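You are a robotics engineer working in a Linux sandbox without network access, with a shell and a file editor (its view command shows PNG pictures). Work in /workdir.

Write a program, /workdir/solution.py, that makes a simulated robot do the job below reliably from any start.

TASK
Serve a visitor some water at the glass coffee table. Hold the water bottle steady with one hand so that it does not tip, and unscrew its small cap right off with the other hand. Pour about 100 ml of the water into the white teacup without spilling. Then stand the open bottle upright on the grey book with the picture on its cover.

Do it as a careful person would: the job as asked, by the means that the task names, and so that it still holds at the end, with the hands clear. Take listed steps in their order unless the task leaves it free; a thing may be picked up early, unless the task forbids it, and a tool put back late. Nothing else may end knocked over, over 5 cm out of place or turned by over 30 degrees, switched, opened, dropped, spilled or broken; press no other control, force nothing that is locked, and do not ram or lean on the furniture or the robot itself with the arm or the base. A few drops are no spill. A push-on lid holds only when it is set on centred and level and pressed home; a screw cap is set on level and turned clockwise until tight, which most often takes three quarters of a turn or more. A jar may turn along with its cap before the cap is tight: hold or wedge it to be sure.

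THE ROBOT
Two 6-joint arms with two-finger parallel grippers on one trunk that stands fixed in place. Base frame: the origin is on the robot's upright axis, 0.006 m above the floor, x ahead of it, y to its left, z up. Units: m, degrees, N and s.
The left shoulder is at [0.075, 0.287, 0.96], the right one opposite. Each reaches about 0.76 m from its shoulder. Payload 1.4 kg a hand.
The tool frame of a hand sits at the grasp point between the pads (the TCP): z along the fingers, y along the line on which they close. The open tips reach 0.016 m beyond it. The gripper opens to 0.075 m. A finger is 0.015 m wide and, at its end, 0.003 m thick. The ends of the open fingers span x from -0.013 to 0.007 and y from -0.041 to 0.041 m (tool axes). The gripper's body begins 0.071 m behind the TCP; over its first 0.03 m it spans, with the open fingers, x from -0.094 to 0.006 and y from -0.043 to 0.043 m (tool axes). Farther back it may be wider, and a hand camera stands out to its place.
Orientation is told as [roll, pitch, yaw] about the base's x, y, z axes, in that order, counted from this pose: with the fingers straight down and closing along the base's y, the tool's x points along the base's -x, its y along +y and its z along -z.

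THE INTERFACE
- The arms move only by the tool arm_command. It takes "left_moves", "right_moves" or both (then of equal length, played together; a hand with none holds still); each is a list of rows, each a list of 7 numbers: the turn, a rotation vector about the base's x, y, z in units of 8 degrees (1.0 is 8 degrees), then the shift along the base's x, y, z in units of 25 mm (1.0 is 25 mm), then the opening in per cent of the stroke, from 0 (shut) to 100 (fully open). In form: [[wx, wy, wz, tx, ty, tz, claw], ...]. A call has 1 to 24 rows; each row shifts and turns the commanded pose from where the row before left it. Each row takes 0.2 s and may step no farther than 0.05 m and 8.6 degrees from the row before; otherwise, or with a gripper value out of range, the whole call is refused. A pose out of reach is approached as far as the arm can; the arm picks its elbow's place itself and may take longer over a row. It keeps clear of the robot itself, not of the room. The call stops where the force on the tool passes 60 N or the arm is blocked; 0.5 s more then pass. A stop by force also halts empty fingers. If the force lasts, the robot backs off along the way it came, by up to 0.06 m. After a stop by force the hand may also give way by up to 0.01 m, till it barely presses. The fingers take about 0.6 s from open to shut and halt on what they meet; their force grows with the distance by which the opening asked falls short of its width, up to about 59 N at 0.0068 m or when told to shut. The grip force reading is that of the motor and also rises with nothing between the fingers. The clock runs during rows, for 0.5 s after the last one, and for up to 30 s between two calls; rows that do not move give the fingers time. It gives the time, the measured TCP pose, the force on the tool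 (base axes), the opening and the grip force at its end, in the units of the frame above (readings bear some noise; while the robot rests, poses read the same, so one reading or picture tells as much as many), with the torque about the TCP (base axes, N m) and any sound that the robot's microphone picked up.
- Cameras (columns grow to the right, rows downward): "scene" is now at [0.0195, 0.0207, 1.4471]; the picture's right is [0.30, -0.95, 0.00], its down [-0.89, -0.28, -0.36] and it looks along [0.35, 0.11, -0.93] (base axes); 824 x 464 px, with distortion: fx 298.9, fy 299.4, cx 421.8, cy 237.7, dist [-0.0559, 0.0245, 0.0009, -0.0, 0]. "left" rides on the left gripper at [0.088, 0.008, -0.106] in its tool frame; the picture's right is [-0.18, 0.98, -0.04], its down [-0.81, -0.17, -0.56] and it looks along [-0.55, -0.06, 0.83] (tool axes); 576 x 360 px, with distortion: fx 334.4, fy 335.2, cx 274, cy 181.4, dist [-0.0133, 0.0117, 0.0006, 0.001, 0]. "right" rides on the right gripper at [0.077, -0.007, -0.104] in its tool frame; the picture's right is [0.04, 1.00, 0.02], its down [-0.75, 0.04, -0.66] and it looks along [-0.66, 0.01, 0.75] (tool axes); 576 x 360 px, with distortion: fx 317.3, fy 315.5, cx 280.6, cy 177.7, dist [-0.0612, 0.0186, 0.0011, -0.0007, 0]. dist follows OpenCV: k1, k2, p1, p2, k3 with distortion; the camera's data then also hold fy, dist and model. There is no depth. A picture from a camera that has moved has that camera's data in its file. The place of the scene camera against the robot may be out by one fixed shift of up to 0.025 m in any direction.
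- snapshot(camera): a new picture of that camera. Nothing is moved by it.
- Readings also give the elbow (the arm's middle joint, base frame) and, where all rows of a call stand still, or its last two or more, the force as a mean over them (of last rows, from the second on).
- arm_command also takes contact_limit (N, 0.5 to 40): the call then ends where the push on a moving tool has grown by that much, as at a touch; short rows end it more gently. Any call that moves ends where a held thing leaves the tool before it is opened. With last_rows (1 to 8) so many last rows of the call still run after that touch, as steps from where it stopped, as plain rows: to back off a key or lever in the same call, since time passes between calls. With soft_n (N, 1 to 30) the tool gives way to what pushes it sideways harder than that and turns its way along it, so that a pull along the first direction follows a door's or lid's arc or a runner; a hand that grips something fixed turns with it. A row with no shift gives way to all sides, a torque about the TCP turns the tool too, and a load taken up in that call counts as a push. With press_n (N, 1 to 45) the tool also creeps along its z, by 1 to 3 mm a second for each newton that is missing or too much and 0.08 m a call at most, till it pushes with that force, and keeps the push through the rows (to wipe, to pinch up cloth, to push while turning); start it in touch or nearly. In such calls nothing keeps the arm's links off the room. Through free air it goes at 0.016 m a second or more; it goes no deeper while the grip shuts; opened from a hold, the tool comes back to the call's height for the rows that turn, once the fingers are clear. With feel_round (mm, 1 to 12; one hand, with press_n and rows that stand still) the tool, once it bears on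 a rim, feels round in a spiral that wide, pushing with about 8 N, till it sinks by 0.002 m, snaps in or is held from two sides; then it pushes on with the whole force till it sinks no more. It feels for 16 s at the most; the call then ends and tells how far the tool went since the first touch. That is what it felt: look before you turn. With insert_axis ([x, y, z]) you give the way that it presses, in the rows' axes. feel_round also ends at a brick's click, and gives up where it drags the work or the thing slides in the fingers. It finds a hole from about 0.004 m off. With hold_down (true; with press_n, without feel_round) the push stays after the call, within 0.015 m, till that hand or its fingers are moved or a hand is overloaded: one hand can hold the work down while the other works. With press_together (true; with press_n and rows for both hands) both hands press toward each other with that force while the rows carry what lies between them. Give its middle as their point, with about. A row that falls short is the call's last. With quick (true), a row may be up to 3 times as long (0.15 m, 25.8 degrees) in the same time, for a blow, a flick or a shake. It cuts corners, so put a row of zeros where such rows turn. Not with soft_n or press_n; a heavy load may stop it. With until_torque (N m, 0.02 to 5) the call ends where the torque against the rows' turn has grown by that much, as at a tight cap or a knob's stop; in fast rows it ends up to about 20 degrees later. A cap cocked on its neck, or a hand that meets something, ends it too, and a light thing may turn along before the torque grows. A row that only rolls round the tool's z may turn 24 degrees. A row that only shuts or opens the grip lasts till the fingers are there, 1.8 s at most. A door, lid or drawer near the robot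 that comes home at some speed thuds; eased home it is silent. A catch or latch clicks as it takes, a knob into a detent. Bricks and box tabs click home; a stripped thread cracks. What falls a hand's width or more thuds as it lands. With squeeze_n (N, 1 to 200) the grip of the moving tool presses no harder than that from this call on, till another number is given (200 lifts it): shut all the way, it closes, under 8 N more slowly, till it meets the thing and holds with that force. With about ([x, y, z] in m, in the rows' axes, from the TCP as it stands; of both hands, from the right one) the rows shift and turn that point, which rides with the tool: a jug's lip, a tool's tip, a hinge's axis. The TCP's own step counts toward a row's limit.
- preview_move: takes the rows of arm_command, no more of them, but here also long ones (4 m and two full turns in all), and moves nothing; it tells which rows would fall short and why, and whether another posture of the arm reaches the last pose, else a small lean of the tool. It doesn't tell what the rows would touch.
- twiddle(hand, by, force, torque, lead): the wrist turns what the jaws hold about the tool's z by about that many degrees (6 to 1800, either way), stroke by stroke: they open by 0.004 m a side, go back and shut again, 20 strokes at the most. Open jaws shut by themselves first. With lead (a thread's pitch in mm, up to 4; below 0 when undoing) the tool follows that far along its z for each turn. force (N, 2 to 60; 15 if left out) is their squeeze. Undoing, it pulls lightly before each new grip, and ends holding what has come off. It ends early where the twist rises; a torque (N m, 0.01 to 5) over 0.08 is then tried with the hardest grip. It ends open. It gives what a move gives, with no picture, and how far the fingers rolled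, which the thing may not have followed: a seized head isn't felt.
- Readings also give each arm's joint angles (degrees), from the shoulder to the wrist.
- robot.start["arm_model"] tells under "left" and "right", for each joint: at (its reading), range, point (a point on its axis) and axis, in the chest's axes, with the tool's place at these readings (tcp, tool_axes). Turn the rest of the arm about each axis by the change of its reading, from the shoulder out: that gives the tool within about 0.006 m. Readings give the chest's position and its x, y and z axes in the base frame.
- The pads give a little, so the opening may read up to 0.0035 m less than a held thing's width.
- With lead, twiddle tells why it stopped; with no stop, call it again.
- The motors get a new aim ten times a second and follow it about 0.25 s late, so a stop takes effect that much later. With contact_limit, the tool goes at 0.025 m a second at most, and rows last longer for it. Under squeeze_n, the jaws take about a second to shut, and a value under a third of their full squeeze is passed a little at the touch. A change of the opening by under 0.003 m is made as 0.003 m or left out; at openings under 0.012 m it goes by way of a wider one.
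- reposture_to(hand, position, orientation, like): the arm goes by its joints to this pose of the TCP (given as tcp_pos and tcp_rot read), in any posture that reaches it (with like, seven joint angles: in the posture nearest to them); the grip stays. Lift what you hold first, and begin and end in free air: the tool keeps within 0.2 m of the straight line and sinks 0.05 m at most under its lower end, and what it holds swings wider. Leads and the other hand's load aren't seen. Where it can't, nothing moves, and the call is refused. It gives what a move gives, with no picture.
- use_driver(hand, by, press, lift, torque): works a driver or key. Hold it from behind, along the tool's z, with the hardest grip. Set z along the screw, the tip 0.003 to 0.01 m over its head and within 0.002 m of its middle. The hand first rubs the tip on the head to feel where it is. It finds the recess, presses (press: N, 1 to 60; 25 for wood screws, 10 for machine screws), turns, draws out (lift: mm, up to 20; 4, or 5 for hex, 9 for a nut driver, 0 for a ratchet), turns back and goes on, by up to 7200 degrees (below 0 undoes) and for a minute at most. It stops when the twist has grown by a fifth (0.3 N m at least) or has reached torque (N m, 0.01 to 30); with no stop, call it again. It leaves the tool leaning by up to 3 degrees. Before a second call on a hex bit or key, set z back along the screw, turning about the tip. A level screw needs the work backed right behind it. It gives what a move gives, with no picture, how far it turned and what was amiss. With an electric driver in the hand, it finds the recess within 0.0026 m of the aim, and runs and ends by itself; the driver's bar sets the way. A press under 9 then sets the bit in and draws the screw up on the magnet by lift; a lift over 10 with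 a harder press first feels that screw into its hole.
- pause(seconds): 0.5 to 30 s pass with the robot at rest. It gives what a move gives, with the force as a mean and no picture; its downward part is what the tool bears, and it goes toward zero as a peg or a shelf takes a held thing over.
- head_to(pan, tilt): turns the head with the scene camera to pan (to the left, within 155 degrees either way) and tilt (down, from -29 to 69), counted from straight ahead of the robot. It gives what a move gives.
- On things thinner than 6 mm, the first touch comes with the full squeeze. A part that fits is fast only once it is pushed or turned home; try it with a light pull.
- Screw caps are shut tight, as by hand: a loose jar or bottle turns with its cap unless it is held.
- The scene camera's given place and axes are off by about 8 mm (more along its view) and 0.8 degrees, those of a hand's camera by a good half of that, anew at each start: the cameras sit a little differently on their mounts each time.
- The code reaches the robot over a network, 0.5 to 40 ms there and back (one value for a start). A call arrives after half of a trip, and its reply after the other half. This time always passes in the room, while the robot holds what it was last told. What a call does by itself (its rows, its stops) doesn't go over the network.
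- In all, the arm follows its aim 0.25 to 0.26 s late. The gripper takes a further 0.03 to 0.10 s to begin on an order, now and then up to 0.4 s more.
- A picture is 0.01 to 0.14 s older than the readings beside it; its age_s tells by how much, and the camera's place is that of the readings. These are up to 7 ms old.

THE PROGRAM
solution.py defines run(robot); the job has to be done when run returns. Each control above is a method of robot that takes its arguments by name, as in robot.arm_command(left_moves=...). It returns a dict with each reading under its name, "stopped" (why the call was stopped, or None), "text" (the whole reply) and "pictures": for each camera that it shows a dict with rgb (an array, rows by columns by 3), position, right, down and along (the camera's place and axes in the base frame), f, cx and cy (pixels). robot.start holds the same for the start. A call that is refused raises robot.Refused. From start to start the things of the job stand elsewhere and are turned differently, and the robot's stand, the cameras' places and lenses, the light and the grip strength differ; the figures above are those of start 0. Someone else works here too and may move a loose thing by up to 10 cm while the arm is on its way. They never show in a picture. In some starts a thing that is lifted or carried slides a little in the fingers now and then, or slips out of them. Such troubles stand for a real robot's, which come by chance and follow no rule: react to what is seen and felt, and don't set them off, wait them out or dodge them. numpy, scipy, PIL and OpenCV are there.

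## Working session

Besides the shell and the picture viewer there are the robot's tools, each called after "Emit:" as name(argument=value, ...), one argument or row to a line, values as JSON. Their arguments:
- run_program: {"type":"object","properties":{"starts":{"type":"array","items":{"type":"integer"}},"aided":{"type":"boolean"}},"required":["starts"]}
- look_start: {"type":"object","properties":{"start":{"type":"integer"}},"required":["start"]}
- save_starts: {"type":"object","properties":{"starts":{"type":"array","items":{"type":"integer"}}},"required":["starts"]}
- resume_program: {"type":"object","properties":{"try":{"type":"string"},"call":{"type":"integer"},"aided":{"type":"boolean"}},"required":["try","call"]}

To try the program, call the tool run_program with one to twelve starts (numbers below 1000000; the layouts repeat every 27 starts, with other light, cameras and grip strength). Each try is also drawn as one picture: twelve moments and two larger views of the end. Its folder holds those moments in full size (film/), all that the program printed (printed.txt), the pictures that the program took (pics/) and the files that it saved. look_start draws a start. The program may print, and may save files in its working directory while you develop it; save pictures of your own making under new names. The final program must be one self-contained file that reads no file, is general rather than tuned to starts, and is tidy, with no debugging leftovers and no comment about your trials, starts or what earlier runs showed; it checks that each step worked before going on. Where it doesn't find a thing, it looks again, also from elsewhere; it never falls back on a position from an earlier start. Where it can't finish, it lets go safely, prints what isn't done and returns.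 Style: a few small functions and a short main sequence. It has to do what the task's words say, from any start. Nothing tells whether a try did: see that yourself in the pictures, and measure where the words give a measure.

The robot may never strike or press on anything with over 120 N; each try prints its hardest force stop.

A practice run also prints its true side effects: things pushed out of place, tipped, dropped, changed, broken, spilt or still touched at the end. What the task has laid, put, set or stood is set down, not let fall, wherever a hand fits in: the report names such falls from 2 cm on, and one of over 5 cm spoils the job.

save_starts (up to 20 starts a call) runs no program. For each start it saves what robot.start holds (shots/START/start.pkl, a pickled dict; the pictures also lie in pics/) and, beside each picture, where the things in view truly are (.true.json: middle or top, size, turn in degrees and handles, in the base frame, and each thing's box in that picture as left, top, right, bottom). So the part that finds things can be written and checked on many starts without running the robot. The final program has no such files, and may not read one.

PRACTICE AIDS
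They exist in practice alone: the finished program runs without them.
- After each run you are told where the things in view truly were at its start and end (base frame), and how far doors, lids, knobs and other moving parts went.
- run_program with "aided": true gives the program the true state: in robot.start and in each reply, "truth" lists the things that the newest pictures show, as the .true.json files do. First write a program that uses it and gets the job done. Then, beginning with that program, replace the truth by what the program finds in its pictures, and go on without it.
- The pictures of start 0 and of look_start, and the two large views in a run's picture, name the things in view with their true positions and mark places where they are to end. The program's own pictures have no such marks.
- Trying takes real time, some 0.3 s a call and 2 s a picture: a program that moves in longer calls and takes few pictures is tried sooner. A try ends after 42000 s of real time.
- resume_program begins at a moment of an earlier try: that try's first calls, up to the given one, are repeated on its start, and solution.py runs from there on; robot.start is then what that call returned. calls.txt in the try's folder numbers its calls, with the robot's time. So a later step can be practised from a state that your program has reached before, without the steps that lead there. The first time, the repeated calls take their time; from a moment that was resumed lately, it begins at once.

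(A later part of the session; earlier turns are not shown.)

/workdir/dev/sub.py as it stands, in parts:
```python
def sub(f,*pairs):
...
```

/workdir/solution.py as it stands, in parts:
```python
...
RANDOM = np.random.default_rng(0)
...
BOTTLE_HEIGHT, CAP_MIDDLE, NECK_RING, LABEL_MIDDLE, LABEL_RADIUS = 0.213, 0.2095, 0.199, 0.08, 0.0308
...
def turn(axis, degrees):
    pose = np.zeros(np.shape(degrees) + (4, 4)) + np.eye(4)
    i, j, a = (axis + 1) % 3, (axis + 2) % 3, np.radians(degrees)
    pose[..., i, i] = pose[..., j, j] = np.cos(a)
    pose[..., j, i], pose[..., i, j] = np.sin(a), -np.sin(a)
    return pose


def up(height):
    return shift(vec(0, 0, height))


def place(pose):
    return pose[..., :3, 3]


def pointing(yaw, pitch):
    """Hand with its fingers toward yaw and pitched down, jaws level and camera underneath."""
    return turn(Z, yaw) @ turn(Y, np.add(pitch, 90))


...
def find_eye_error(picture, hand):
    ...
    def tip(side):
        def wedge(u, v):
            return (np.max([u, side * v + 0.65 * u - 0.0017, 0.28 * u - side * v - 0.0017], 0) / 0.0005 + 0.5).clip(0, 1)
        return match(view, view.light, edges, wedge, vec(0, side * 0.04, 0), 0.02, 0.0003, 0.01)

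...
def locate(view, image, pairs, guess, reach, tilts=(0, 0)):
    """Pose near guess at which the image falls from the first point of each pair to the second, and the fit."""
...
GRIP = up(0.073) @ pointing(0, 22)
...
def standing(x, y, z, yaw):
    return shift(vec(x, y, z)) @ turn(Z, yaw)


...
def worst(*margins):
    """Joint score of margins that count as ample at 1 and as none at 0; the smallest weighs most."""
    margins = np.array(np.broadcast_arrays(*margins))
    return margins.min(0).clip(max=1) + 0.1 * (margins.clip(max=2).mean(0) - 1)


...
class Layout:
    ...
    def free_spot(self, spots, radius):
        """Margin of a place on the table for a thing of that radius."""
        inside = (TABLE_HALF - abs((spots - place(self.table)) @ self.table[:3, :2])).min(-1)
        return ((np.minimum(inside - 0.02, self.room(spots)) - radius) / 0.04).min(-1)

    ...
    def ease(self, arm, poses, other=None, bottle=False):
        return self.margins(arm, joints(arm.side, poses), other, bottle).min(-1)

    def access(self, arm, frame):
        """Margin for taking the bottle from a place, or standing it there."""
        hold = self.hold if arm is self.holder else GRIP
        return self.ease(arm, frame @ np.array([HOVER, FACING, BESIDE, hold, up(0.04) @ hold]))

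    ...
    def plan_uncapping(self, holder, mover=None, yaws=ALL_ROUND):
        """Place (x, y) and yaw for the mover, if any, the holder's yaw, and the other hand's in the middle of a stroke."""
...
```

```bash
cd /workdir && sed -n 420,860p solution.py
```

```text
    frame = shift([0.003, 0, 0.016]) @ turn(Y, -33)
    view = View(picture, np.linalg.inv(hand @ frame))
    (one, _, fit), (two, _, other_fit) = tip(1), tip(-1)
    position = (view.position - place(one + two) / 2) * 0.0802 / length(place(one - two))
    return frame[:3, :3] @ (position - view.position), min(fit, other_fit)


def blueness(view):
    red, green, blue = np.moveaxis(view.rgb * (view.rgb.mean() / view.rgb.mean((0, 1))) ** 0.5, -1, 0)
    return (blue - red) / (blue + red + 12)


def ring(radius, z, count=72):
    angle = np.linspace(0, 2 * np.pi, count, endpoint=False)
    return vec(radius * np.cos(angle), radius * np.sin(angle), z)


def outline(view, pose, shape, angles):
    """Points on the outline of a convex shape and the ways out of it there, at angles from its side toward its top."""
    eye = place(np.linalg.inv(pose) @ shift(view.position))
    ray = shape.mean(0) - eye
    across = unit(np.cross(ray, [0, 0, 1]))
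    ways = turn(Z, angles)[:, :2, X] @ [across, np.cross(across, unit(ray))]
    return shape[((shape - eye) @ ways.T / ((shape - eye) @ ray)[:, None]).argmax(0)], ways


def astride(points, ways):
    """Pairs of points that lie on either side of an edge, some close to it and some farther off."""
    return points + np.multiply.outer([-1, 1], ways * np.resize([0.0005, 0.001, 0.002], len(points))[:, None])


def locate(view, image, pairs, guess, reach, tilts=(0, 0)):
    """Pose near guess at which the image falls from the first point of each pair to the second, and the fit."""
    def pose(x, y, z, roll, pitch):
        middle = pairs.mean((0, 1))
        return guess @ shift(middle + vec(x, y, z)) @ turn(X, roll) @ turn(Y, pitch) @ shift(-middle)

    def fit(*values):
        poses = pose(*values)
        high, low = view.sample(image, pairs @ poses[..., :3, :3].swapaxes(2, 3) + place(poses)[:, None]).swapaxes(0, 1)
        return np.nan_to_num((high - low) / np.hypot(high - low, 0.5)).mean(-1)

    values, score = best(fit, *np.outer([*np.broadcast_to(reach, 3), *tilts], [-1, 1]))
    return pose(*values), score


def blue_spots(view):
    """Where a thing as wide as the cap would have to be to show as each of the largest blue patches."""
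    blue = blueness(view)
    labels, count = ndimage.label(ndimage.gaussian_filter(blue, 0.8) > 0.15)
    for label in np.argsort(-ndimage.sum(blue ** 2, labels, range(1, count + 1)))[:8] + 1:
        rays = view.rays(np.argwhere(labels == label)[:, ::-1])
        ray = unit(rays.mean(0))
        yield view.position + ray * 0.0315 / (np.ptp(rays @ unit(np.cross(ray, [0, 0, 1]))) + 0.004)


def find_top(view, guess):
    """Rough place of the blue cap, or of the blue ring that it leaves on the neck, seen from nearby."""
    for spot in blue_spots(view):
        if length(spot - guess) < 0.075:
            return spot
    raise Trouble("the top of the bottle is not where it was")


def find_cap(view, guess):
    """Middle of the cap, from the outline of its top and sides."""
    guess = shift(find_top(view, guess) + [0, 0, 0.003])
    shape = np.r_[ring(0.0145, 0.0065), ring(0.0155, 0.005), ring(0.0157, 0), ring(0.0157, -0.006)]
    pairs = astride(*outline(view, guess, shape, np.linspace(-6, 186, 60)))
    pose, fit = locate(view, 6 * blueness(view).clip(0.05, 0.3), pairs, guess, 0.015)
    if fit < 0.4:
        raise Trouble("the cap is not in sight")
    return place(pose)


def find_label(view, guess, reach):
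    """Pose of the bottle, from the thin stripe and the band round its label, seen from the side."""
    eye = place(np.linalg.inv(guess) @ shift(view.position)) * [1, 1, 0]
    side = ring(LABEL_RADIUS, 0, 120)
    side = side[side @ eye > LABEL_RADIUS * (LABEL_RADIUS + 0.15 * length(eye))]
    band, stripe = side + [0, 0, 0.0625], side + [0, 0, 0.111]
    ends = outline(view, guess, ring(LABEL_RADIUS, 0.064), [0, 180] * 9)
    pairs = np.concatenate([astride(band, vec(0, 0, -1)), astride(*ends),
                            [stripe, stripe + vec(0, 0, np.resize([0.002, -0.002], len(side)))]], 1)
    pose, fit = locate(view, view.ink, pairs, guess, reach, (7, 7))
    if fit < 0.33:
        raise Trouble("the bottle does not stand where it should")
    return pose


def label_marks(view, pose):
    """Pairs of light and dark points, spread over the print on the bottle's label, by which to know it again."""
    spots = np.mgrid[130:231:20, 67:106:7.5].reshape(2, -1, 1) + RANDOM.uniform(-1, 1, (2, 36, 200)) * [[[10]], [[3.5]]]
    angles, heights = np.stack([spots, spots + RANDOM.uniform(-1, 1, spots.shape) * [[[6]], [[3]]]], 1)
    pairs = place(turn(Z, angles) @ shift(vec(LABEL_RADIUS, 0, heights / 1000)))
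    light, dark = view.sample(view.red, place(pose @ shift(pairs)), 0)
    contrast = light - dark
    return pairs[:, contrast >= np.maximum(np.sort(contrast)[:, -8:-7], np.quantile(contrast, 0.9))]


def find_neck(view, guess, reach):
    """Pose of the open bottle, from the blue ring round its neck, and the fit."""
    pairs = along_ring(view, guess, ring(0.014, NECK_RING, 90), [0.0035, -0.0035])
    return locate(view, 10 * blueness(view), pairs, guess, reach)


def water_in(view, rim):
    """Millilitres in the cup: below the waterline its far wall looks bluer than above it."""
    depths = np.arange(0.057, 0.003, -0.0004)[:, None]
    radii = np.interp(depths, *CUP_INSIDE)
    wall, eye = ring(radii, -depths, 150), place(np.linalg.inv(rim) @ shift(view.position))
    mouth = wall + (eye - wall) * (depths / (eye[Z] + depths))[..., None]
    shown = (length(mouth) < 0.038) & (wall[..., :2] @ eye[:2] < 0)
    rows = shown.sum(1) > 12
    tint = np.nanmedian(np.where(shown, view.sample(view.tint, place(rim @ shift(wall))), np.nan)[rows], 1)
    rise = np.array([tint[max(0, k - 14):k].mean() - tint[k:k + 14].mean() for k in range(6, len(tint) - 6)])
    volumes = np.cumsum(np.pi * (radii - 0.0015) ** 2 * 400)[rows][6:-6]
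    return np.average(volumes, weights=(rise - 0.75 * rise.max()).clip(0)) if rise.max() > 0.018 else 0


# ---------------------------------------------------------------- choosing poses and ways
# The bottle's frame lies in the middle of its foot, with x the way that the holding hand points.

GRIP = up(0.073) @ pointing(0, 22)
BESIDE = shift([-0.052, 0, 0.096]) @ pointing(0, 28)
FACING = shift([-0.085, 0, 0.125]) @ pointing(0, 40)
HOVER = shift([-0.085, 0, 0.255]) @ pointing(0, 50)
BOTTLE_BALLS = np.array([[0, 0, z, r] for z, r in [(0.025, 0.036), (0.075, 0.034), (0.125, 0.034), (0.2, 0.018)]])
PINCH = up(0.009) @ pointing(0, 75)  # the hand on the cap, from the cap's middle
STROKE = np.linspace(-50, 50, 21)  # degrees that the hand turns the cap at one go
FIRST_TILT, DRY_TILT, LAST_TILT = 36, 58, 97  # degrees: as the bottle comes to the cup, before it can run, and at most
ALL_ROUND, SHARED = (-180, 180), [(0.2, 0.65), (-0.35, 0.35)]  # yaws; x and y where both arms may reach
PARK = np.array([-80, 5, 100, 10, 90, 0])  # joint angles that keep an arm out of the way
CAMERA = np.array([0.081, 0, -0.104])  # about where a hand has its camera


def standing(x, y, z, yaw):
    return shift(vec(x, y, z)) @ turn(Z, yaw)


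def above_cap(pinch):
    """Hand that has the cap in view on its way to this pinch."""
    return up(0.045) @ pinch @ shift([0.015, 0, -0.015])


def pouring(cup, heading, spin, tilt):
    """Bottle tilted with its lip over the cup, as low as its foot and the rim allow."""
    t = np.radians(tilt)
    height = BOTTLE_HEIGHT * np.cos(t) + 0.021 * np.sin(t) + np.interp(tilt, [FIRST_TILT, 55, 68], [0.085, 0.032, 0.02])
    return (shift(cup) @ turn(Z, heading) @ shift(vec(-0.01, 0, np.maximum(height, CUP_HEIGHT + 0.026)))
            @ turn(Y, tilt) @ shift([-0.011, 0, -BOTTLE_HEIGHT]) @ turn(Z, spin))


def viewing(target, heading, elevation, distance, roll):
    """Hand whose camera has the target in view, just beyond the fingertips."""
    return (shift(target) @ turn(Z, heading) @ turn(Y, elevation) @ shift(vec(-distance, 0, 0)) @ turn(X, roll)
            @ pointing(0, 28) @ shift(-CAMERA))


def best(score, *ranges, effort=5):
    """Search the ranges for the values with the highest score; gives those values and their score."""
    low, high = np.array(ranges, float).T
    tries = RANDOM.uniform(low, high, (120, effort * len(ranges), len(ranges)))
    for keep, spread in [(80, 0.1), (60, 0.07), (40, 0.05), (30, 0.03), (20, 0.02), (10, 0.01), (5, 0.005), (1, 0)]:
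        scores = score(*np.vstack(tries).T[..., None]).reshape(len(tries), -1)
        top = tries[np.arange(len(tries)), scores.argmax(1)][np.argsort(-scores.max(1))[:keep], None]
        tries = np.hstack([top, top + RANDOM.normal(0, spread, (keep, 3 * effort + 3, len(ranges))) * (high - low)]).clip(low, high)
    return top[0, 0], scores.max()


def worst(*margins):
    """Joint score of margins that count as ample at 1 and as none at 0; the smallest weighs most."""
    margins = np.array(np.broadcast_arrays(*margins))
    return margins.min(0).clip(max=1) + 0.1 * (margins.clip(max=2).mean(0) - 1)


def from_arm(points, arm, poses):
    """Distance from points to an arm at these poses."""
    centres = balls(arm.side, joints(arm.side, poses))
    return (length(points[..., None, :] - centres[..., None, :, :]) - BALLS[:, 4]).min(-1)


class Layout:
    """Where the things stand, and which poses and ways of the arms that leaves free."""

    def __init__(self):
        self.table = self.book = None  # poses of the middles of their tops
        self.bottle = self.cup = self.cap = None  # middles of their feet
        self.holder, self.hold = None, GRIP  # the arm that has the bottle, and its hand's pose in the bottle's frame

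    @property
    def level(self):
        """Height of the table's top."""
        return TABLE_HEIGHT if self.table is None else self.table[Z, 3]

    def held(self, hand):
        """Pose of the held bottle for a pose of the hand."""
        return hand @ np.linalg.inv(self.hold)

    def room(self, points, bottle=False):
        """Distance from points to the robot's trunk or the nearest thing on the table."""
        blocks = [(shift([0.045, 0, 0.85]), (0.11, 0.41, 0.03), 0), (up(0.5), (0, 0, 1), 0.09)]
        if self.book is not None:
            blocks += [(self.book @ up(-0.1), (*BOOK_HALF + 0.01, 0.1), 0),
                       (self.book @ up(-0.122), (*BOOK_HALF + 0.04, 0.1), 0.015)]
        blocks += [(shift(foot), (0, 0, height), radius) for foot, height, radius
                   in [(self.cup, CUP_HEIGHT, 0.065), (self.cap, 0.013, 0.02)] if foot is not None]
        if bottle and self.bottle is not None:
            frame = self.held(self.holder.goal) if self.holder else shift(self.bottle)
            blocks.append((frame @ up(BOTTLE_HEIGHT / 2), (0, 0, BOTTLE_HEIGHT / 2), 0.03))
        nearest = np.inf
        for pose, half, radius in blocks:
            out = abs((points - place(pose)) @ pose[:3, :3]) - half
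            aside, above = length(out[..., :2].clip(0)) - radius, out[..., Z]
            nearest = np.minimum(nearest, np.hypot(aside.clip(0), above.clip(0)) + np.maximum(aside, above).clip(max=0))
        return nearest

    def free_spot(self, spots, radius):
        """Margin of a place on the table for a thing of that radius."""
        inside = (TABLE_HALF - abs((spots - place(self.table)) @ self.table[:3, :2])).min(-1)
        return ((np.minimum(inside - 0.02, self.room(spots)) - radius) / 0.04).min(-1)

    def margins(self, arm, q, other=None, bottle=False):
        """Margin of each posture against joint limits, things, the table and the other arm at the poses given."""
        centres, radii = balls(arm.side, q), BALLS[:, 4]
        gaps = np.minimum(self.room(centres, bottle), centres[..., Z] - self.level + 0.02)
        if other is not None:
            gaps = np.minimum(gaps, from_arm(centres, arm.other, other) + np.where(radii < 0.02, 0.055, -0.018))
        return np.minimum((slack(q) - 3) / 10, (gaps - radii).min(-1) / 0.04)

    def ease(self, arm, poses, other=None, bottle=False):
        return self.margins(arm, joints(arm.side, poses), other, bottle).min(-1)

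    def access(self, arm, frame):
        """Margin for taking the bottle from a place, or standing it there."""
        hold = self.hold if arm is self.holder else GRIP
        return self.ease(arm, frame @ np.array([HOVER, FACING, BESIDE, hold, up(0.04) @ hold]))

    def plan_grip(self, arm):
        """Yaw at which to take the bottle where it stands."""
        return best(lambda yaw: worst(self.access(arm, standing(*self.bottle[:2], self.level, yaw))), ALL_ROUND)

    def plan_handover(self, arm):
        """Place (x, y) on the table and this arm's and the other's yaw for holding the bottle there."""
        def score(x, y, mine, theirs):
            z = self.level
            return worst(self.free_spot(vec(x, y, z), 0.035), self.access(arm, standing(x, y, z, mine)),
                         self.access(arm.other, shift(arm.offset * [1, 1, 0]) @ standing(x, y, z, theirs)))
        return best(score, *SHARED, ALL_ROUND, ALL_ROUND)

    def plan_rest(self, arm):
        """Place (x, y) and yaw for standing the carried bottle on the table, as near as may be."""
        def score(x, y, yaw):
            frame = standing(x, y, self.level, yaw)
            way = length(place(frame @ self.hold - arm.goal)[:, 0, :2])
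            return np.minimum(worst(self.free_spot(place(frame), 0.035), self.access(arm, frame)), 0.5) - way
        return best(score, (0.1, 0.75), (-0.7, 0.7), ALL_ROUND)

    def plan_uncapping(self, holder, mover=None, yaws=ALL_ROUND):
        """Place (x, y) and yaw for the mover, if any, the holder's yaw, and the other hand's in the middle of a stroke."""
        def score(x, y, drop, yaw, twist):
            frame = standing(x, y, self.level, yaw)
            pinches = shift(holder.offset) @ standing(x, y, self.level + CAP_MIDDLE, twist + STROKE[::10]) @ PINCH
            poses = np.hstack([pinches, up(0.025) @ pinches, above_cap(pinches[:, -1:])])
            moving = [self.free_spot(place(frame), 0.035), self.access(mover, frame @ turn(Z, drop - yaw))] if mover else []
            return worst(*moving, self.access(holder, frame), self.ease(holder.other, poses, frame @ GRIP))
        return best(score, *(SHARED if mover else zip(self.bottle[:2], self.bottle[:2])), ALL_ROUND, yaws, ALL_ROUND)

    def plan_carrying(self, arm, spot):
        """The hand's pitch, and its yaws at the start and the end, for carrying the bottle to the spot by its cap."""
        def score(pitch, yaw, last_yaw):
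            ends = standing(*np.array([self.bottle, spot]).T, np.hstack([yaw, last_yaw])) @ up(CAP_MIDDLE) @ pointing(0, pitch)
            return worst(self.ease(arm, np.hstack([above_cap(ends), up(0.04) @ ends, up(-0.02) @ ends])),
                         pitch[:, 0] / 55, 2 - abs(yaw - last_yaw)[:, 0] / 90)
        return best(score, (35, 80), ALL_ROUND, ALL_ROUND)

    def plan_cap_rest(self, arm, other):
        """Place (x, y), yaw and lean for laying the cap down, well away from the other hand at its pose."""
        def score(x, y, yaw, lean):
            spot = vec(x, y, self.level)
            poses = standing(x, y, self.level + np.array([0.045, 0.12]), yaw) @ turn(Y, lean) @ PINCH
            lowest = joints(arm.side, up(-0.055) @ poses[:, 0])
            return worst(self.free_spot(spot, 0.03), length(spot - place(other))[:, 0] / 0.17, 1.6 + lean[:, 0] / 20,
                         self.ease(arm, poses, other, bool(self.holder)), slack(lowest) / 9,
                         (self.room(balls(arm.side, lowest)) - BALLS[:, 4]).min(-1) / 0.03)
        return best(score, (0.1, 0.7), (-0.7, 0.7), ALL_ROUND, (-15, 0))

    def watching(self, *view):
        """Hand that has both the cup and the bottle's neck above it in view."""
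        return viewing(self.cup + [0, 0, CUP_HEIGHT + 0.05], *view)

    def view_margins(self, arm, frames, view):
        """Margins of the other hand's view of the cup while this arm has the bottle at these poses."""
        eye, hands = self.watching(*view), frames @ self.hold
        sight = self.cup + (place(eye @ shift(CAMERA)) - self.cup) * np.array([[0.35], [0.5], [0.7]])
        bottle = place(frames[:, :, None] @ shift(BOTTLE_BALLS[:, :3]))
        return (self.ease(arm.other, eye, hands), from_arm(sight[:, None], arm, hands[:, 1:]).min((1, 2)) / 0.04,
                (from_arm(bottle, arm.other, eye) - BOTTLE_BALLS[:, 3]).min((1, 2)) / 0.06,
                (0.6 - view[2][:, 0]) / 0.25, 1.2 - abs(view[3][:, 0]) / 220)

    def plan_pour(self, arm):
        """Heading and spin of the bottle for pouring, then the other hand's view of the cup."""
        def score(heading, spin, *view):
            frames = pouring(self.cup, heading, spin, np.array([FIRST_TILT, 55, 80, LAST_TILT]))
            body = place(frames[:, :, None] @ shift(BOTTLE_BALLS[:2, :3]))
            return worst(self.ease(arm, frames @ self.hold), *self.view_margins(arm, frames, view),
                         (self.room(body) - BOTTLE_BALLS[:2, 3]).min((1, 2)) / 0.025, 1.4 - abs(spin[:, 0]) / 70,
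                         (view[1][:, 0] - 25) / 25, 1.7 - abs(np.cos(np.radians(view[0] - heading))[:, 0] + 0.15) * 1.2)
        return best(score, ALL_ROUND, (-60, 60), ALL_ROUND, (32, 58), (0.26, 0.53), (-120, 120))

    def plan_side_view(self, arm, heading, spin, first):
        """A second view of the cup, well apart from the first."""
        def score(*view):
            ways = [(turn(Z, angles[0]) @ turn(Y, angles[1]))[..., :3, X] for angles in (first, view)]
            frames = pouring(self.cup, heading, spin, np.array([[DRY_TILT] * 2]))
            return worst(*self.view_margins(arm, frames, view), length(ways[0] - ways[1])[:, 0] / 0.6 - 0.3,
                         2 - length((self.watching(*view) - self.watching(*first))[:, 0, :3, :3]).sum(-1) / 4)
        return best(score, ALL_ROUND, (30, 68), (0.26, 0.53), ALL_ROUND)

    def plan_view(self, arm, target):
        """Heading, elevation, distance and roll for a look at the target from above."""
        def score(*view):
            eye = viewing(target, *view)
            return worst(self.ease(arm, eye, arm.other.goal, True), view[1][:, 0] / 55, (0.8 - view[2][:, 0]) / 0.3,
                         (eye[:, 0, Z, 3] - TABLE_HEIGHT - BOTTLE_HEIGHT) / 0.06)
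        return best(score, ALL_ROUND, (35, 90), (0.42, 0.62), ALL_ROUND)

    def plan_book(self, arm):
        """Place (along and across the book, from its middle) and yaw for standing the bottle on it."""
        def score(along, across, yaw):
            frame = shift(place(self.book @ shift(vec(along, across, 0)))) @ turn(Z, yaw)
            bare = Layout()
            bare.table, bare.cup, bare.holder, bare.hold = self.book, self.cup, self.holder, self.hold
            return worst(bare.access(arm, frame), 1.1 - np.hypot(along / 0.13, across / 0.085)[:, 0])
        return best(score, (-0.07, 0.07), (-0.045, 0.045), ALL_ROUND)

    def plan_way(self, arm, end):
        """Poses on a clear way from the arm's goal to the pose end."""
        ends = joints(arm.side, np.array([arm.goal, end]))

        def way(bulge, count):
            t = np.linspace(0, 1, count)[:, None]
            return ends[0] + t * (ends[1] - ends[0]) + np.sin(np.pi * t) * bulge

        def margins(q):
            found = self.margins(arm, q, arm.other.goal, arm is not self.holder)
            if arm is self.holder:
                frames = self.held(links(arm.side, q)[2])
                gaps = self.room(place(frames[..., None, :, :] @ shift(BOTTLE_BALLS[:, :3]))) - BOTTLE_BALLS[:, 3]
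                tilts = np.degrees(np.arccos(frames[..., Z, Z].clip(-1, 1)))
                found = np.min([found, gaps.min(-1) / 0.03, (frames[..., Z, 3] - self.level) / 0.03,
                                (max(tilts[..., [0, -1]].max(), 12) + 8 - tilts) / 6], 0)
            return found

        def score(*bulge):
            bulge = np.stack(bulge, -1)
            return -((1.25 - margins(way(bulge, 16))).clip(0) ** 2).sum(-1) - (length(bulge[:, 0]) / 100) ** 2

        direct = margins(way(0, 60))
        q = way(0 if direct.min() > 1.1 else best(score, *[(-45, 45)] * 6, effort=1)[0], 60)
        if margins(q).min() < min(*direct[[0, -1]] - 0.15, 0):
            raise Trouble(f"the {arm.name} arm has no clear way")
        return links(arm.side, q)[2]


# ---------------------------------------------------------------- handling the bottle

BOTTLE_CLAW = 73  # per cent; fingers that shut no farther than this cannot buckle the thin bottle
CAP_CLAW = 70
SERVING = 100  # ml


def yaw_of(pose):
    """Yaw of a hand whose jaws are level."""
    return np.degrees(np.arctan2(-pose[X, Y], pose[Y, Y]))


def feasible(plan, what, least=-0.25):
    if plan[1] < least:
        raise Trouble(f"there is no way to {what}")
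    return plan[0]


class Handling(Layout):
    """Looking round, and taking, carrying and standing the bottle."""

    def __init__(self, robot):
        super().__init__()
        self.robot = robot
        self.arms = left, right = Arm(robot, "left", 1), Arm(robot, "right", -1)
        left.other, right.other = right, left
        self.scene_error = np.zeros(3)  # from where the scene camera finds a thing to where the hands do
        self.lost = True  # whether the bottle has to be searched for
        self.beside = None  # the arm whose fingers are round the bottle's body
        self.marks = None  # the print on the label, as the holder's camera first saw it
        self.slid = 0  # how far the bottle has slid in the hand since then
        self.taken_at = None  # the holder's pose as it lifted the bottle
        self.poured = 0

    def scene(self):
        return View(self.robot.snapshot(camera="scene")["pictures"]["scene"], shift(self.scene_error))

    def notice(self, view):
        """Take over the places of the books and the cup where the picture shows them clearly."""
        book, scale, fit = find_book(view, self.table)
        if fit > (0.53 if self.book is not None and abs(book - self.book).max() < 0.12 else 0.62):
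            self.book = up(BOOKS_HEIGHT * (scale - 1)) @ book
        rim, fit = find_cup(view, place(self.table @ up(CUP_HEIGHT)), 0.53)
        if fit > 0.68 and over(self.table, TABLE_HALF, place(rim)) > -0.04:
            self.cup = view.at_height(view.pixels(place(rim)), self.level + CUP_HEIGHT) - [0, 0, CUP_HEIGHT]

    def face_table(self):
        for pan in (-10, -60, 40):
            self.robot.head_to(pan=pan, tilt=68)
            table, _, fit = find_table(self.scene())
            if fit > 0.15:
                return table
        raise Trouble("the table is not in sight")

    def views(self):
        """Pictures of the table: by the scene camera, then by the hands, since the robot hides some of it."""
        yield self.scene()
        spots = place(self.table @ shift([[u, v, 0] for u in np.linspace(-0.36, 0.36, 5) for v in (-0.14, 0.14)]))
        for spot in spots[np.argsort(spots[:, X])]:
            arm = self.arms[int(spot[Y] < 0)]
            angles, score = self.plan_view(arm, spot)
            if score > 0:
                self.travel(arm, viewing(spot, *angles))
                view = arm.look()
                self.park(arm)
                yield view

    def survey(self):
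        """Look until the places of the bottle, the cup and the book are known."""
        self.park_both()
        if self.table is None:
            self.table = self.face_table()
        for view in self.views():
            self.notice(view)
            foot = (find_shut_bottle(view, self.table) if self.cap is None
                    else find_open_bottle(view, vec(*self.bottle[:2], self.level), 0.14))
```

```bash
cd /workdir && sed -n 860,1300p solution.py
```

```text
                    else find_open_bottle(view, vec(*self.bottle[:2], self.level), 0.14))
            if foot is not None:
                self.bottle, self.lost = foot, False
            if not (self.lost or self.book is None or self.cup is None):
                return
        self.lost = self.bottle is None
        raise Trouble("the bottle, the cup or the book is not in sight")

    def travel(self, arm, pose):
        if abs(pose - arm.goal).max() > 1e-6:
            arm.follow(self.plan_way(arm, pose), 0.1 if arm is self.holder else 0.17)

    def park(self, arm):
        if arm is not self.holder:
            arm.claw = 100
            self.travel(arm, links(arm.side, PARK)[2])

    def park_both(self):
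        for arm in self.arms:
            self.park(arm)

    def sight(self, arm, yaw, reach):
        """Correct the standing bottle's place by the hand's camera; gives the lean that it seems to have there."""
        frame = find_label(arm.look(), standing(*self.bottle, yaw), reach)
        self.bottle = place(up(-LABEL_MIDDLE) @ frame @ up(LABEL_MIDDLE))
        return Rotation.from_matrix((turn(Z, -yaw) @ frame)[:3, :3]).as_rotvec(degrees=True)

    def approach(self, arm, yaw):
        """Bring the open fingers round the standing bottle, steering by the hand's camera."""
        self.park(arm.other)
        self.bottle[Z] = self.level
        self.travel(arm, standing(*self.bottle, yaw) @ HOVER)
        top, self.lost = [0, 0, 0.205 if self.cap is None else NECK_RING], True
        self.bottle, self.lost = find_top(arm.look(), self.bottle + top) - top, False
        self.notice(self.scene())
        if self.access(arm, standing(*self.bottle[:2], self.level, yaw)) < -0.35:
            raise Trouble("something is in the way")
        arm.line(standing(*self.bottle, yaw) @ FACING)
        self.beside, leans = arm, [np.zeros(3)]
        for pose, reach in [(BESIDE, 0.03), (between(BESIDE, GRIP)[12], 0.012), (GRIP, 0.012)]:
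            leans.append(self.sight(arm, yaw, reach))
            roll, pitch, _ = np.mean(leans, 0)
            lean = up(LABEL_MIDDLE) @ turn(X, roll) @ turn(Y, pitch) @ up(-LABEL_MIDDLE)
            arm.line(arm.raised(standing(*self.bottle, yaw) @ lean @ pose))
            arm.settle()

    def take(self, arm, yaw):
        """Grip the bottle gently; then harder if it is stiff, or farther if it is dented."""
        self.approach(arm, yaw)
        if arm.fingers(BOTTLE_CLAW, 14) > 0.057:
            arm.fingers(BOTTLE_CLAW, 25)
        elif arm.reading("grasp_force") < 6:
            arm.fingers(BOTTLE_CLAW - 10, 12)
        if arm.reading("finger_gap") > 0.066 or arm.reading("grasp_force") < 5:
            raise Trouble("the hand has missed the bottle")
        across = arm.pose[:3, Y]
        self.bottle -= across * (across @ (self.bottle + place(GRIP - arm.pose)))
        self.holder, self.hold = arm, np.linalg.inv(standing(*self.bottle, yaw)) @ arm.pose
        self.marks, self.slid = label_marks(arm.look(), standing(*self.bottle, yaw)), 0
        self.align_scene()

    def align_scene(self):
        """Shift what the scene camera has seen so that it agrees with the hand that has just taken the bottle."""
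        error = vec(0, 0, self.bottle[Z] - self.level)
        seen = find_shut_bottle(self.scene(), self.table) if self.cap is None else None
        if seen is not None and length(self.bottle - seen) < 0.045:
            error = self.bottle - seen
        self.scene_error += error
        self.table, self.book, self.cup = shift(error) @ self.table, shift(error) @ self.book, self.cup + error

    def check_hold(self, limit=0.034):
        """Look whether the bottle has slid or swung in the hand, and allow for it."""
        arm = self.holder
        view, before = arm.look(), self.held(arm.pose)
        frame, fit = max(locate(view, view.red, self.marks, before, 0.003, (2, 4)),
                         locate(view, view.red, self.marks, before, (0.012, 0.003, 0.03), (2, 25)), key=lambda one: one[1])
        turned, slid = map(length, steps(np.array([before, frame]) @ self.hold))
        if fit > 0.3 and (turned > 4 or slid > 0.004):
            self.hold, self.slid = np.linalg.inv(frame) @ arm.pose, self.slid + slid
        if fit < 0.3 or self.slid > limit:
            raise Trouble("the bottle has slipped in the hand")

    def lift(self):
        arm = self.holder
        if not arm.load:
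            self.taken_at = arm.goal
            arm.line(arm.goal, weight=4.2 - 0.01 * self.poured)
            arm.line(up(0.04) @ arm.goal, 0.04)
            if self.beside:
                self.check_hold(0.018)

    def set_down(self, frame):
        """Stand the carried bottle at this pose, and let go once it is upright there."""
        arm = self.holder
        self.travel(arm, up(0.05) @ frame @ self.hold)
        for _ in range(3):
            self.check_hold()
            arm.line(up(0.025) @ frame @ self.hold)
            arm.settle()
            arm.lower(0.07)
            self.check_hold()
            stands = self.held(arm.pose)
            self.bottle = place(stands)
            if stands[Z, Z] > np.cos(np.radians(7)):
                return self.let_go()
            self.lift()
        raise Trouble("the bottle does not come to stand upright")

    def let_go(self):
        """Open the fingers, back off and look whether the bottle still stands."""
        arm, yaw = self.beside, yaw_of(self.beside.goal)
        self.holder, self.hold = None, GRIP
        arm.fingers(100)
        try:
            for pose in (BESIDE, FACING):
                arm.line(standing(*self.bottle, yaw) @ pose, 0.05)
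            self.sight(arm, yaw, 0.03)
        finally:
            arm.line(standing(*self.bottle, yaw) @ HOVER)
            self.beside = None

    def pass_to(self, arm):
        """Get the bottle into this hand; if need be, the other one first stands it within its reach."""
        if self.holder is arm:
            return
        if not self.holder and self.plan_grip(arm)[1] < min(0.4, self.plan_grip(arm.other)[1] - 0.2):
            self.take(arm.other, *feasible(self.plan_grip(arm.other), "take the bottle"))
        if self.holder:
            self.lift()
            x, y, yaw, _ = feasible(self.plan_handover(arm.other), "pass the bottle from hand to hand")
            self.set_down(standing(x, y, self.level, yaw))
            self.bottle[:2] += arm.other.offset[:2]
        self.take(arm, *feasible(self.plan_grip(arm), "take the bottle"))

    def reach_for_cap(self, arm, cap, pinch):
        """Bring the half open hand to just above the cap; gives the cap's place as its camera finds it."""
        self.travel(arm, above_cap(shift(cap) @ pinch))
        cap = find_top(arm.look(), cap)
        arm.claw = CAP_CLAW
        arm.line(shift(cap + [0, 0, 0.028]) @ pinch)
        return find_cap(arm.look(), cap)

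    def pinch_cap(self, arm, cap, pinch, squeeze=30):
        """Steer the fingers round the cap and shut them; gives the cap's place."""
        for _ in range(5):
            arm.line(shift(cap) @ pinch, 0.05)
            arm.settle()
            cap = find_cap(arm.look(), cap)
            if length(place(shift(cap) @ pinch - arm.pose)) < 0.0035:
                break
        if not 0.026 < arm.fingers(0, squeeze) < 0.035:
            raise Trouble("the fingers have missed the cap")
        return cap

    def leave_cap(self, arm):
        if arm is self.holder:
            self.holder, self.hold = None, GRIP
        arm.fingers(CAP_CLAW)
        arm.line(up(0.06) @ arm.goal)
        self.park(arm)

    def carry_by_cap(self, spot):
        """Move the shut bottle when no hand can get at its side."""
        arm = max(self.arms, key=lambda one: self.plan_carrying(one, spot)[1])
        pitch, yaw, last_yaw = feasible(self.plan_carrying(arm, spot), "reach the bottle")
        self.park(arm.other)
        cap = self.reach_for_cap(arm, self.bottle + [0, 0, CAP_MIDDLE], pointing(yaw, pitch))
        cap = self.pinch_cap(arm, cap, pointing(yaw, pitch))
        self.holder, self.hold = arm, up(cap[Z] - self.level) @ pointing(0, pitch)
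        self.lift()
        self.travel(arm, up(0.035) @ standing(*spot, last_yaw) @ self.hold)
        arm.lower(0.09)
        self.bottle = place(self.held(arm.pose))
        self.leave_cap(arm)

    def put_down(self):
        """Stand the bottle where it was taken or on the nearest free spot, however it now hangs in the hand."""
        arm = self.holder
        if arm.load and arm.reading("grasp_force") > 5 and arm.reading("finger_gap") > 0.02:
            if length(place(arm.goal - self.taken_at)[:2]) > 0.025 or abs(arm.goal - self.taken_at).max() > 0.15:
                x, y, yaw = self.plan_rest(arm)[0]
                arm.line(up(0.03) @ arm.goal)
                self.travel(arm, standing(x, y, self.level + 0.07, yaw) @ self.hold)
            arm.lower(0.15)
        self.bottle[:2], arm.goal, arm.load = place(arm.pose)[:2], arm.pose, 0
        if not self.beside:
            self.leave_cap(arm)


# ---------------------------------------------------------------- the job

class Job(Handling):
    cap_in_hand, setbacks = False, 0

    def merit(self, arm):
        """How well an arm is placed for holding the bottle while it is opened, and for all that follows."""
        (x, y, _, yaw, _), uncapping = self.plan_uncapping(arm, arm)
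        cap_rest = self.plan_cap_rest(arm.other, standing(x, y, self.level, yaw) @ GRIP)[1]
        return (min(self.plan_pour(arm)[1], uncapping + 0.3, cap_rest + 0.3, 0.8)
                + 0.2 * (self.plan_book(arm)[1] > 0.5))

    def fetch(self, holder):
        """Stand the bottle where one hand can hold it and the other one reaches its cap."""
        easy = 0.4 + 0.1 * self.setbacks
        mover = max(holder, holder.other, key=lambda arm: min(self.plan_grip(arm)[1], easy))
        (yaw,), score = self.plan_grip(mover)
        if score < easy:
            x, y, *_ = feasible(self.plan_uncapping(holder, holder), "reach the bottle with both hands")
            return self.carry_by_cap(vec(x, y, self.level))
        self.take(mover, yaw)
        self.lift()
        x, y, yaw, *_ = feasible(self.plan_uncapping(holder, mover), "reach the bottle with both hands")
        self.set_down(standing(x, y, self.level, yaw))

    def cap_is_free(self, arm):
        """Pull lightly: a free cap comes along and leaves the holding hand behind."""
        start, apart = arm.goal, (arm.pose - self.holder.pose)[Z, 3]
        for pull, least in [(0.016, 0.003), (0.03, 0.012)]:
            arm.line(up(pull) @ start)
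            if (arm.pose - self.holder.pose)[Z, 3] - apart < least:
                arm.line(start)
                return False
        return arm.reading("finger_gap") > 0.02

    def unscrew(self):
        """Turn the cap of the held bottle anticlockwise, stroke by stroke, until it lifts off."""
        holder, arm = self.holder, self.holder.other
        yaws = feasible(self.plan_uncapping(holder, None, [yaw_of(holder.goal)] * 2), "reach the cap")[4] + STROKE
        pinches, top = turn(Z, yaws) @ PINCH, self.bottle + [0, 0, CAP_MIDDLE]
        end = self.reach_for_cap(arm, top + holder.offset, pinches[-1])
        holder.offset, arm.offset = end - top, top - end
        back = shift(end + [0, 0, 0.025]) @ pinches[::-1]
        for squeeze in [30, 20, 20, 20] + [50, 30, 20, 20] * 2:  # only a tight cap needs a hard grip
            arm.follow(np.r_[[arm.goal], back], 0.17)
            start = self.pinch_cap(arm, find_cap(arm.look(), end), pinches[0], squeeze)
            drift = np.linspace(start - end, 0, len(STROKE))  # as the hand turns, its readings err another way
            arm.follow(shift(end + drift) @ pinches, 0.15)
            self.cap_in_hand = self.cap_is_free(arm)
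            if self.cap_in_hand:
                return arm.line(up(0.03) @ arm.goal)
            arm.fingers(CAP_CLAW)
            end = find_cap(arm.look(), end)
            back = (shift(end + drift) @ pinches)[::-1]
        raise Trouble("the cap does not come off")

    def lay_cap_down(self):
        arm = self.holder.other
        x, y, yaw, lean = feasible(self.plan_cap_rest(arm, self.holder.goal), "lay the cap down")
        pose = standing(x, y, self.level + self.holder.offset[Z] + 0.0065, yaw) @ turn(Y, lean) @ PINCH
        self.travel(arm, up(0.08) @ pose)
        arm.line(up(0.028) @ pose)
        arm.lower(0.08)
        self.shed_cap(arm)
        self.cap, self.cap_in_hand = vec(x, y, self.level), False
        self.park(arm)

    def shed_cap(self, arm):
        """Let go of the cap on the table, and wipe it off there if it clings to a finger."""
        arm.fingers(CAP_CLAW)
        for wipe in (0.02, -0.03, 0.04):
            arm.line(up(0.06) @ arm.goal)
            if all(length(spot - place(arm.pose)) > 0.04 for spot in blue_spots(arm.look())):
                return
            arm.lower(0.1)
            arm.line(up(-0.008) @ arm.goal)
            arm.line(arm.goal @ shift([0, wipe, 0]), 0.03)
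        raise Trouble("the cap clings to a finger")

    def open_bottle(self):
        if self.cap is not None:
            return
        self.survey()
        holder = max(self.arms, key=self.merit)
        if self.plan_uncapping(holder)[1] < min(0.6 + 0.1 * self.setbacks, self.plan_uncapping(holder, holder)[1] - 0.1):
            self.fetch(holder)
        self.take(holder, feasible(self.plan_uncapping(holder), "reach the bottle with both hands")[3])
        self.unscrew()
        self.lay_cap_down()

    def watch_cup(self, angles, reach):
        """Take the free hand to a view of the cup; gives the rim's pose as its camera finds it."""
        watcher, top = self.holder.other, self.cup + [0, 0, CUP_HEIGHT]
        self.travel(watcher, self.watching(*angles))
        rim, fit = find_cup(watcher.look(), top, reach, 9)
        if fit < 0.58:
            raise Trouble("the cup is not where it was")
        centred = shift((place(rim) - top).clip(-0.025, 0.025)) @ watcher.goal
        if self.ease(watcher, centred[None], self.holder.goal, True) > 0.3:
            watcher.line(centred)
        return find_rim(watcher.look(), rim, 0.012, (3, 3))[0]

    def bring_to_cup(self):
        """Hold the bottle ready over the cup, with the other hand watching; gives heading, spin and that view."""
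        arm = self.holder
        for _ in range(3):
            heading, spin, *angles = feasible(self.plan_pour(arm), "pour into the cup")
            self.lift()
            self.travel(arm, pouring(self.cup, heading, spin, FIRST_TILT) @ self.hold)
            self.check_hold()
            moved = (place(self.watch_cup(angles, 0.16)) - self.cup - arm.offset / 2) * [1, 1, 0]
            if length(moved) < 0.04:
                return heading, spin, angles
            self.cup += moved
            self.park(arm.other)
        raise Trouble("the cup does not stay where it is")

    def sight_neck(self, view, rim, reach):
        """A matrix that keeps what lies across the line of sight, and by how much the neck is off its place there."""
        frame = rim @ shift(-self.cup - [0, 0, CUP_HEIGHT]) @ self.held(self.holder.pose)
        found, fit = find_neck(view, frame, reach)
        rim_fit = find_rim(view, rim, 0.003)[1]
        meant, seen = place(np.array([frame, found]) @ up(NECK_RING))
        if fit < 0.28 or rim_fit < 0.4:
            raise Trouble("the bottle's neck is not over the cup")
        ray, miss = np.array([unit(seen - view.position), seen - meant]) @ rim[:3, :3]
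        across = np.eye(3) - np.outer(ray, ray)
        return across, across @ miss

    def take_aim(self, heading, spin, angles):
        """Correct the cup's place by where the neck is seen over it from two sides; gives the rim in the last view."""
        sights = [(0.04 * np.eye(3), np.zeros(3))]
        try:
            side_view = feasible(self.plan_side_view(self.holder, heading, spin, angles), "look from the side", 0.05)
            rim = self.watch_cup(side_view, 0.08)
            sights.append(self.sight_neck(self.holder.other.look(), rim, 0.05))
        except Trouble as trouble:
            print("Aiming by one view:", trouble)
        rim = self.watch_cup(angles, 0.08)
        sights.append(self.sight_neck(self.holder.other.look(), rim, 0.05))
        self.cup -= np.linalg.solve(*map(sum, zip(*sights)))
        return rim

    def fill_cup(self, tip, rim, tilt, enough):
        """Tilt the bottle on bit by bit, keeping the stream thin, until the cup will hold enough; gives the last tilt."""
        for _ in range(150):
            tip(tilt)
            view = self.holder.other.look()
            flow = max(0, water_in(view, rim) - self.poured)
            self.poured += flow
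            if self.poured + 0.7 * min(flow, 20) > enough:
                return tilt
            _, miss = self.sight_neck(view, rim, 0.025)
            self.cup -= 0.6 * miss
            if length(miss) < 0.01:
                tilt += 1 if self.poured < 8 else 0.4 if flow < 4 else -0.5 if flow > 14 else 0
            if tilt > LAST_TILT:
                break
        raise Trouble("no more water comes")

    def pour(self):
        """Pour in rounds, measuring the calm water after each, until the cup holds a serving."""
        def tip(degrees, speed=0.06):
            cup = vec(*self.cup[:2], max(self.cup[Z], self.level - 0.025))
            self.holder.line(pouring(cup, heading, spin, degrees) @ self.hold, speed)

        if self.poured > SERVING - 8:
            return
        if not self.holder:
            self.survey()
            self.pass_to(max(self.arms, key=lambda arm: self.plan_pour(arm)[1] + 0.3 * (self.plan_book(arm)[1] > 0.5)))
        self.notice(self.scene())
        heading, spin, angles = self.bring_to_cup()
        tilt, watcher = DRY_TILT, self.holder.other
        try:
            tip(DRY_TILT)
            rim = self.take_aim(heading, spin, angles)
            for extra in (-2, 3, 8, 13):  # running water may look higher than it is
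                tilt = self.fill_cup(tip, rim, tilt, SERVING + extra) - 2
                tip(DRY_TILT, 0.1)
                self.robot.pause(seconds=3)
                self.poured = water_in(watcher.look(), rim)
                if self.poured > SERVING - 8:
                    break
            else:
                raise Trouble("the cup does not fill")
        finally:
            tip(DRY_TILT, 0.1)
            tip(FIRST_TILT, 0.1)
        self.park(watcher)
        self.check_hold()

    def spot_on_book(self):
        self.notice(self.scene())
        along, across, yaw = feasible(self.plan_book(self.holder), "reach the book")
        return standing(*place(self.book @ shift([along, across, 0])), yaw)

    def stand_on_book(self):
        if not self.holder:
            self.survey()
        arm = max(self.arms, key=lambda one: min(self.plan_book(one)[1], 0.55) + 0.01 * (one is self.holder))
        self.pass_to(arm)
        self.lift()
        self.travel(arm, up(0.08) @ self.spot_on_book() @ self.hold)
        self.set_down(self.spot_on_book())
        self.park(arm)
        view = self.scene()
        self.notice(view)
        seen = find_open_bottle(view, self.bottle, 0.04)
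        if over(self.book, BOOK_HALF, self.bottle if seen is None else seen) < 0.025:
            raise Trouble("the bottle does not stand well on the book")

    def free_other_hand(self):
        for arm in self.arms:
            if arm is not self.holder and self.cap_in_hand:
                self.lay_cap_down()
            elif arm is not self.holder and arm.claw < 100 and arm is not self.beside:
                self.leave_cap(arm)
            elif arm is not self.beside:
                self.park(arm)

    def clear_away(self):
        """Put down what the hands hold, and take both arms out of the way."""
        self.setbacks += 1
        actions = [self.free_other_hand] + [self.put_down] * bool(self.holder) + [self.let_go] * bool(self.beside)
        for action in actions + [self.park_both]:
            try:
                action()
            except (Trouble, self.robot.Refused) as trouble:
                print("Trouble while clearing away:", trouble)


def run(robot):
    job = Job(robot)
    to_do = {"opening the bottle": job.open_bottle, "pouring the water": job.pour,
             "standing the bottle on the book": job.stand_on_book}
    while to_do and job.setbacks < 8:
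        name, step = next(iter(to_do.items()))
        try:
            step()
            del to_do[name]
        except (Trouble, robot.Refused) as trouble:
            print(f"Trouble while {name}: {trouble}")
            job.clear_away()
    print(f"The cup holds about {job.poured:.0f} ml.", "Not done: " + ", ".join(to_do) if to_do else "All done.")
```

```bash
cd /workdir && cat dev/sub.py && cp solution.py /tmp/before_tidy.py && python - <<'P'
exec(open('dev/sub.py').read())
sub('c','''            return (np.max([u, side * v + 0.65 * u - 0.0017, 0.28 * u - side * v - 0.0017], 0) / 0.0005 + 0.5).clip(0, 1)
''','''            outside = np.max([u, side * v + 0.65 * u - 0.0017, 0.28 * u - side * v - 0.0017], 0)
            return (outside / 0.0005 + 0.5).clip(0, 1)
''','red, green, blue = np.moveaxis','red, _, blue = np.moveaxis')
sub('d','''        tries = np.hstack([top, top + RANDOM.normal(0, spread, (keep, 3 * effort + 3, len(ranges))) * (high - low)]).clip(low, high)
''','''        nearby = top + RANDOM.normal(0, spread, (keep, 3 * effort + 3, len(ranges))) * (high - low)
        tries = np.hstack([top, nearby]).clip(low, high)
''',
'''"""Place (x, y) and yaw for the mover, if any, the holder's yaw, and the other hand's in the middle of a stroke."""''',
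'''"""Place (x, y) and yaw for the mover, if any, the holder's yaw, and the other hand's in mid stroke."""''',
'''            moving = [self.free_spot(place(frame), 0.035), self.access(mover, frame @ turn(Z, drop - yaw))] if mover else []
            return worst(*moving, self.access(holder, frame), self.ease(holder.other, poses, frame @ GRIP))
''','''            margins = [self.access(holder, frame), self.ease(holder.other, poses, frame @ GRIP)]
            if mover:
                margins += [self.free_spot(place(frame), 0.035), self.access(mover, frame @ turn(Z, drop - yaw))]
            return worst(*margins)
''',
'''            ends = standing(*np.array([self.bottle, spot]).T, np.hstack([yaw, last_yaw])) @ up(CAP_MIDDLE) @ pointing(0, pitch)
''','''            feet = standing(*np.array([self.bottle, spot]).T, np.hstack([yaw, last_yaw]))
            ends = feet @ up(CAP_MIDDLE) @ pointing(0, pitch)
''')
sub('e','''        frame, fit = max(locate(view, view.red, self.marks, before, 0.003, (2, 4)),
                         locate(view, view.red, self.marks, before, (0.012, 0.003, 0.03), (2, 25)), key=lambda one: one[1])
''','''        near = locate(view, view.red, self.marks, before, 0.003, (2, 4))
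        far = locate(view, view.red, self.marks, before, (0.012, 0.003, 0.03), (2, 25))
        frame, fit = max(near, far, key=lambda one: one[1])
''',
'''        if self.plan_uncapping(holder)[1] < min(0.6 + 0.1 * self.setbacks, self.plan_uncapping(holder, holder)[1] - 0.1):
''','''        here, elsewhere = self.plan_uncapping(holder)[1], self.plan_uncapping(holder, holder)[1]
        if here < min(0.6 + 0.1 * self.setbacks, elsewhere - 0.1):
''')
P
./final.sh; diff /tmp/before_tidy.py solution.py
```

```text
def sub(f,*pairs):
    f='/workdir/src/'+{'a':'a_geom','b':'b_arm','c':'c_see','d':'d_plan','e':'e_job'}[f]+'.py'
    s=open(f).read()
    for a,b in zip(pairs[::2],pairs[1::2]):
        if isinstance(a,tuple):
            i=s.index(a[0]); j=s.index(a[1],i+1) if a[1] else len(s); s=s[:i]+b+s[j:]
        else:
            assert a in s,(f,a); s=s.replace(a,b)
    open(f,'w').write(s)
unused []
undefined set()
long plan_way 27
long pour 31
1301 lines; over 120: [1200]
[]
417c417,418
<             return (np.max([u, side * v + 0.65 * u - 0.0017, 0.28 * u - side * v - 0.0017], 0) / 0.0005 + 0.5).clip(0, 1)
---
>             outside = np.max([u, side * v + 0.65 * u - 0.0017, 0.28 * u - side * v - 0.0017], 0)
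>             return (outside / 0.0005 + 0.5).clip(0, 1)
428c429
<     red, green, blue = np.moveaxis(view.rgb * (view.rgb.mean() / view.rgb.mean((0, 1))) ** 0.5, -1, 0)
---
>     red, _, blue = np.moveaxis(view.rgb * (view.rgb.mean() / view.rgb.mean((0, 1))) ** 0.5, -1, 0)
586c587,588
<         tries = np.hstack([top, top + RANDOM.normal(0, spread, (keep, 3 * effort + 3, len(ranges))) * (high - low)]).clip(low, high)
---
>         nearby = top + RANDOM.normal(0, spread, (keep, 3 * effort + 3, len(ranges))) * (high - low)
>         tries = np.hstack([top, nearby]).clip(low, high)
679c681
<         """Place (x, y) and yaw for the mover, if any, the holder's yaw, and the other hand's in the middle of a stroke."""
---
>         """Place (x, y) and yaw for the mover, if any, the holder's yaw, and the other hand's in mid stroke."""
684,685c686,689
<             moving = [self.free_spot(place(frame), 0.035), self.access(mover, frame @ turn(Z, drop - yaw))] if mover else []
<             return worst(*moving, self.access(holder, frame), self.ease(holder.other, poses, frame @ GRIP))
---
>             margins = [self.access(holder, frame), self.ease(holder.other, poses, frame @ GRIP)]
>             if mover:
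>                 margins += [self.free_spot(place(frame), 0.035), self.access(mover, frame @ turn(Z, drop - yaw))]
>             return worst(*margins)
691c695,696
<             ends = standing(*np.array([self.bottle, spot]).T, np.hstack([yaw, last_yaw])) @ up(CAP_MIDDLE) @ pointing(0, pitch)
---
>             feet = standing(*np.array([self.bottle, spot]).T, np.hstack([yaw, last_yaw]))
>             ends = feet @ up(CAP_MIDDLE) @ pointing(0, pitch)
934,935c939,941
<         frame, fit = max(locate(view, view.red, self.marks, before, 0.003, (2, 4)),
<                          locate(view, view.red, self.marks, before, (0.012, 0.003, 0.03), (2, 25)), key=lambda one: one[1])
---
>         near = locate(view, view.red, self.marks, before, 0.003, (2, 4))
>         far = locate(view, view.red, self.marks, before, (0.012, 0.003, 0.03), (2, 25))
>         frame, fit = max(near, far, key=lambda one: one[1])
1133c1139,1140
<         if self.plan_uncapping(holder)[1] < min(0.6 + 0.1 * self.setbacks, self.plan_uncapping(holder, holder)[1] - 0.1):
---
>         here, elsewhere = self.plan_uncapping(holder)[1], self.plan_uncapping(holder, holder)[1]
>         if here < min(0.6 + 0.1 * self.setbacks, elsewhere - 0.1):
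```

```bash
cd /workdir && sed -n 1200p solution.py && python - <<'P'
exec(open('dev/sub.py').read())
sub('e','"""Tilt the bottle on bit by bit, keeping the stream thin, until the cup will hold enough; gives the last tilt."""','"""Tilt on bit by bit, keeping the stream thin, until the cup will hold enough; gives the last tilt."""')
P
./final.sh; md5sum solution.py; ls
```

```text
        """Tilt the bottle on bit by bit, keeping the stream thin, until the cup will hold enough; gives the last tilt."""
unused []
undefined set()
long plan_way 27
long pour 31
1301 lines; over 120: []
[]
de5017b5e6ab13a7916f67b4d1f126fb  solution.py
build.sh
dev
final.sh
km.py
lib.py
mont.py
pics
runs
shots
solution.py
src
start0
t1.py
t10.py
t11.py
t12.py
t13.py
t14.py
t15.py
t16.py
t17.py
t18.py
t19.py
t2.py
t20.py
t21.py
t22.py
t23.py
t24.py
t25.py
t26.py
t27.py
t28.py
t29.py
t3.py
t30.py
t31.py
t4.py
t5.py
t6.py
t7.py
t8.py
t9.py
tab.py
v
```

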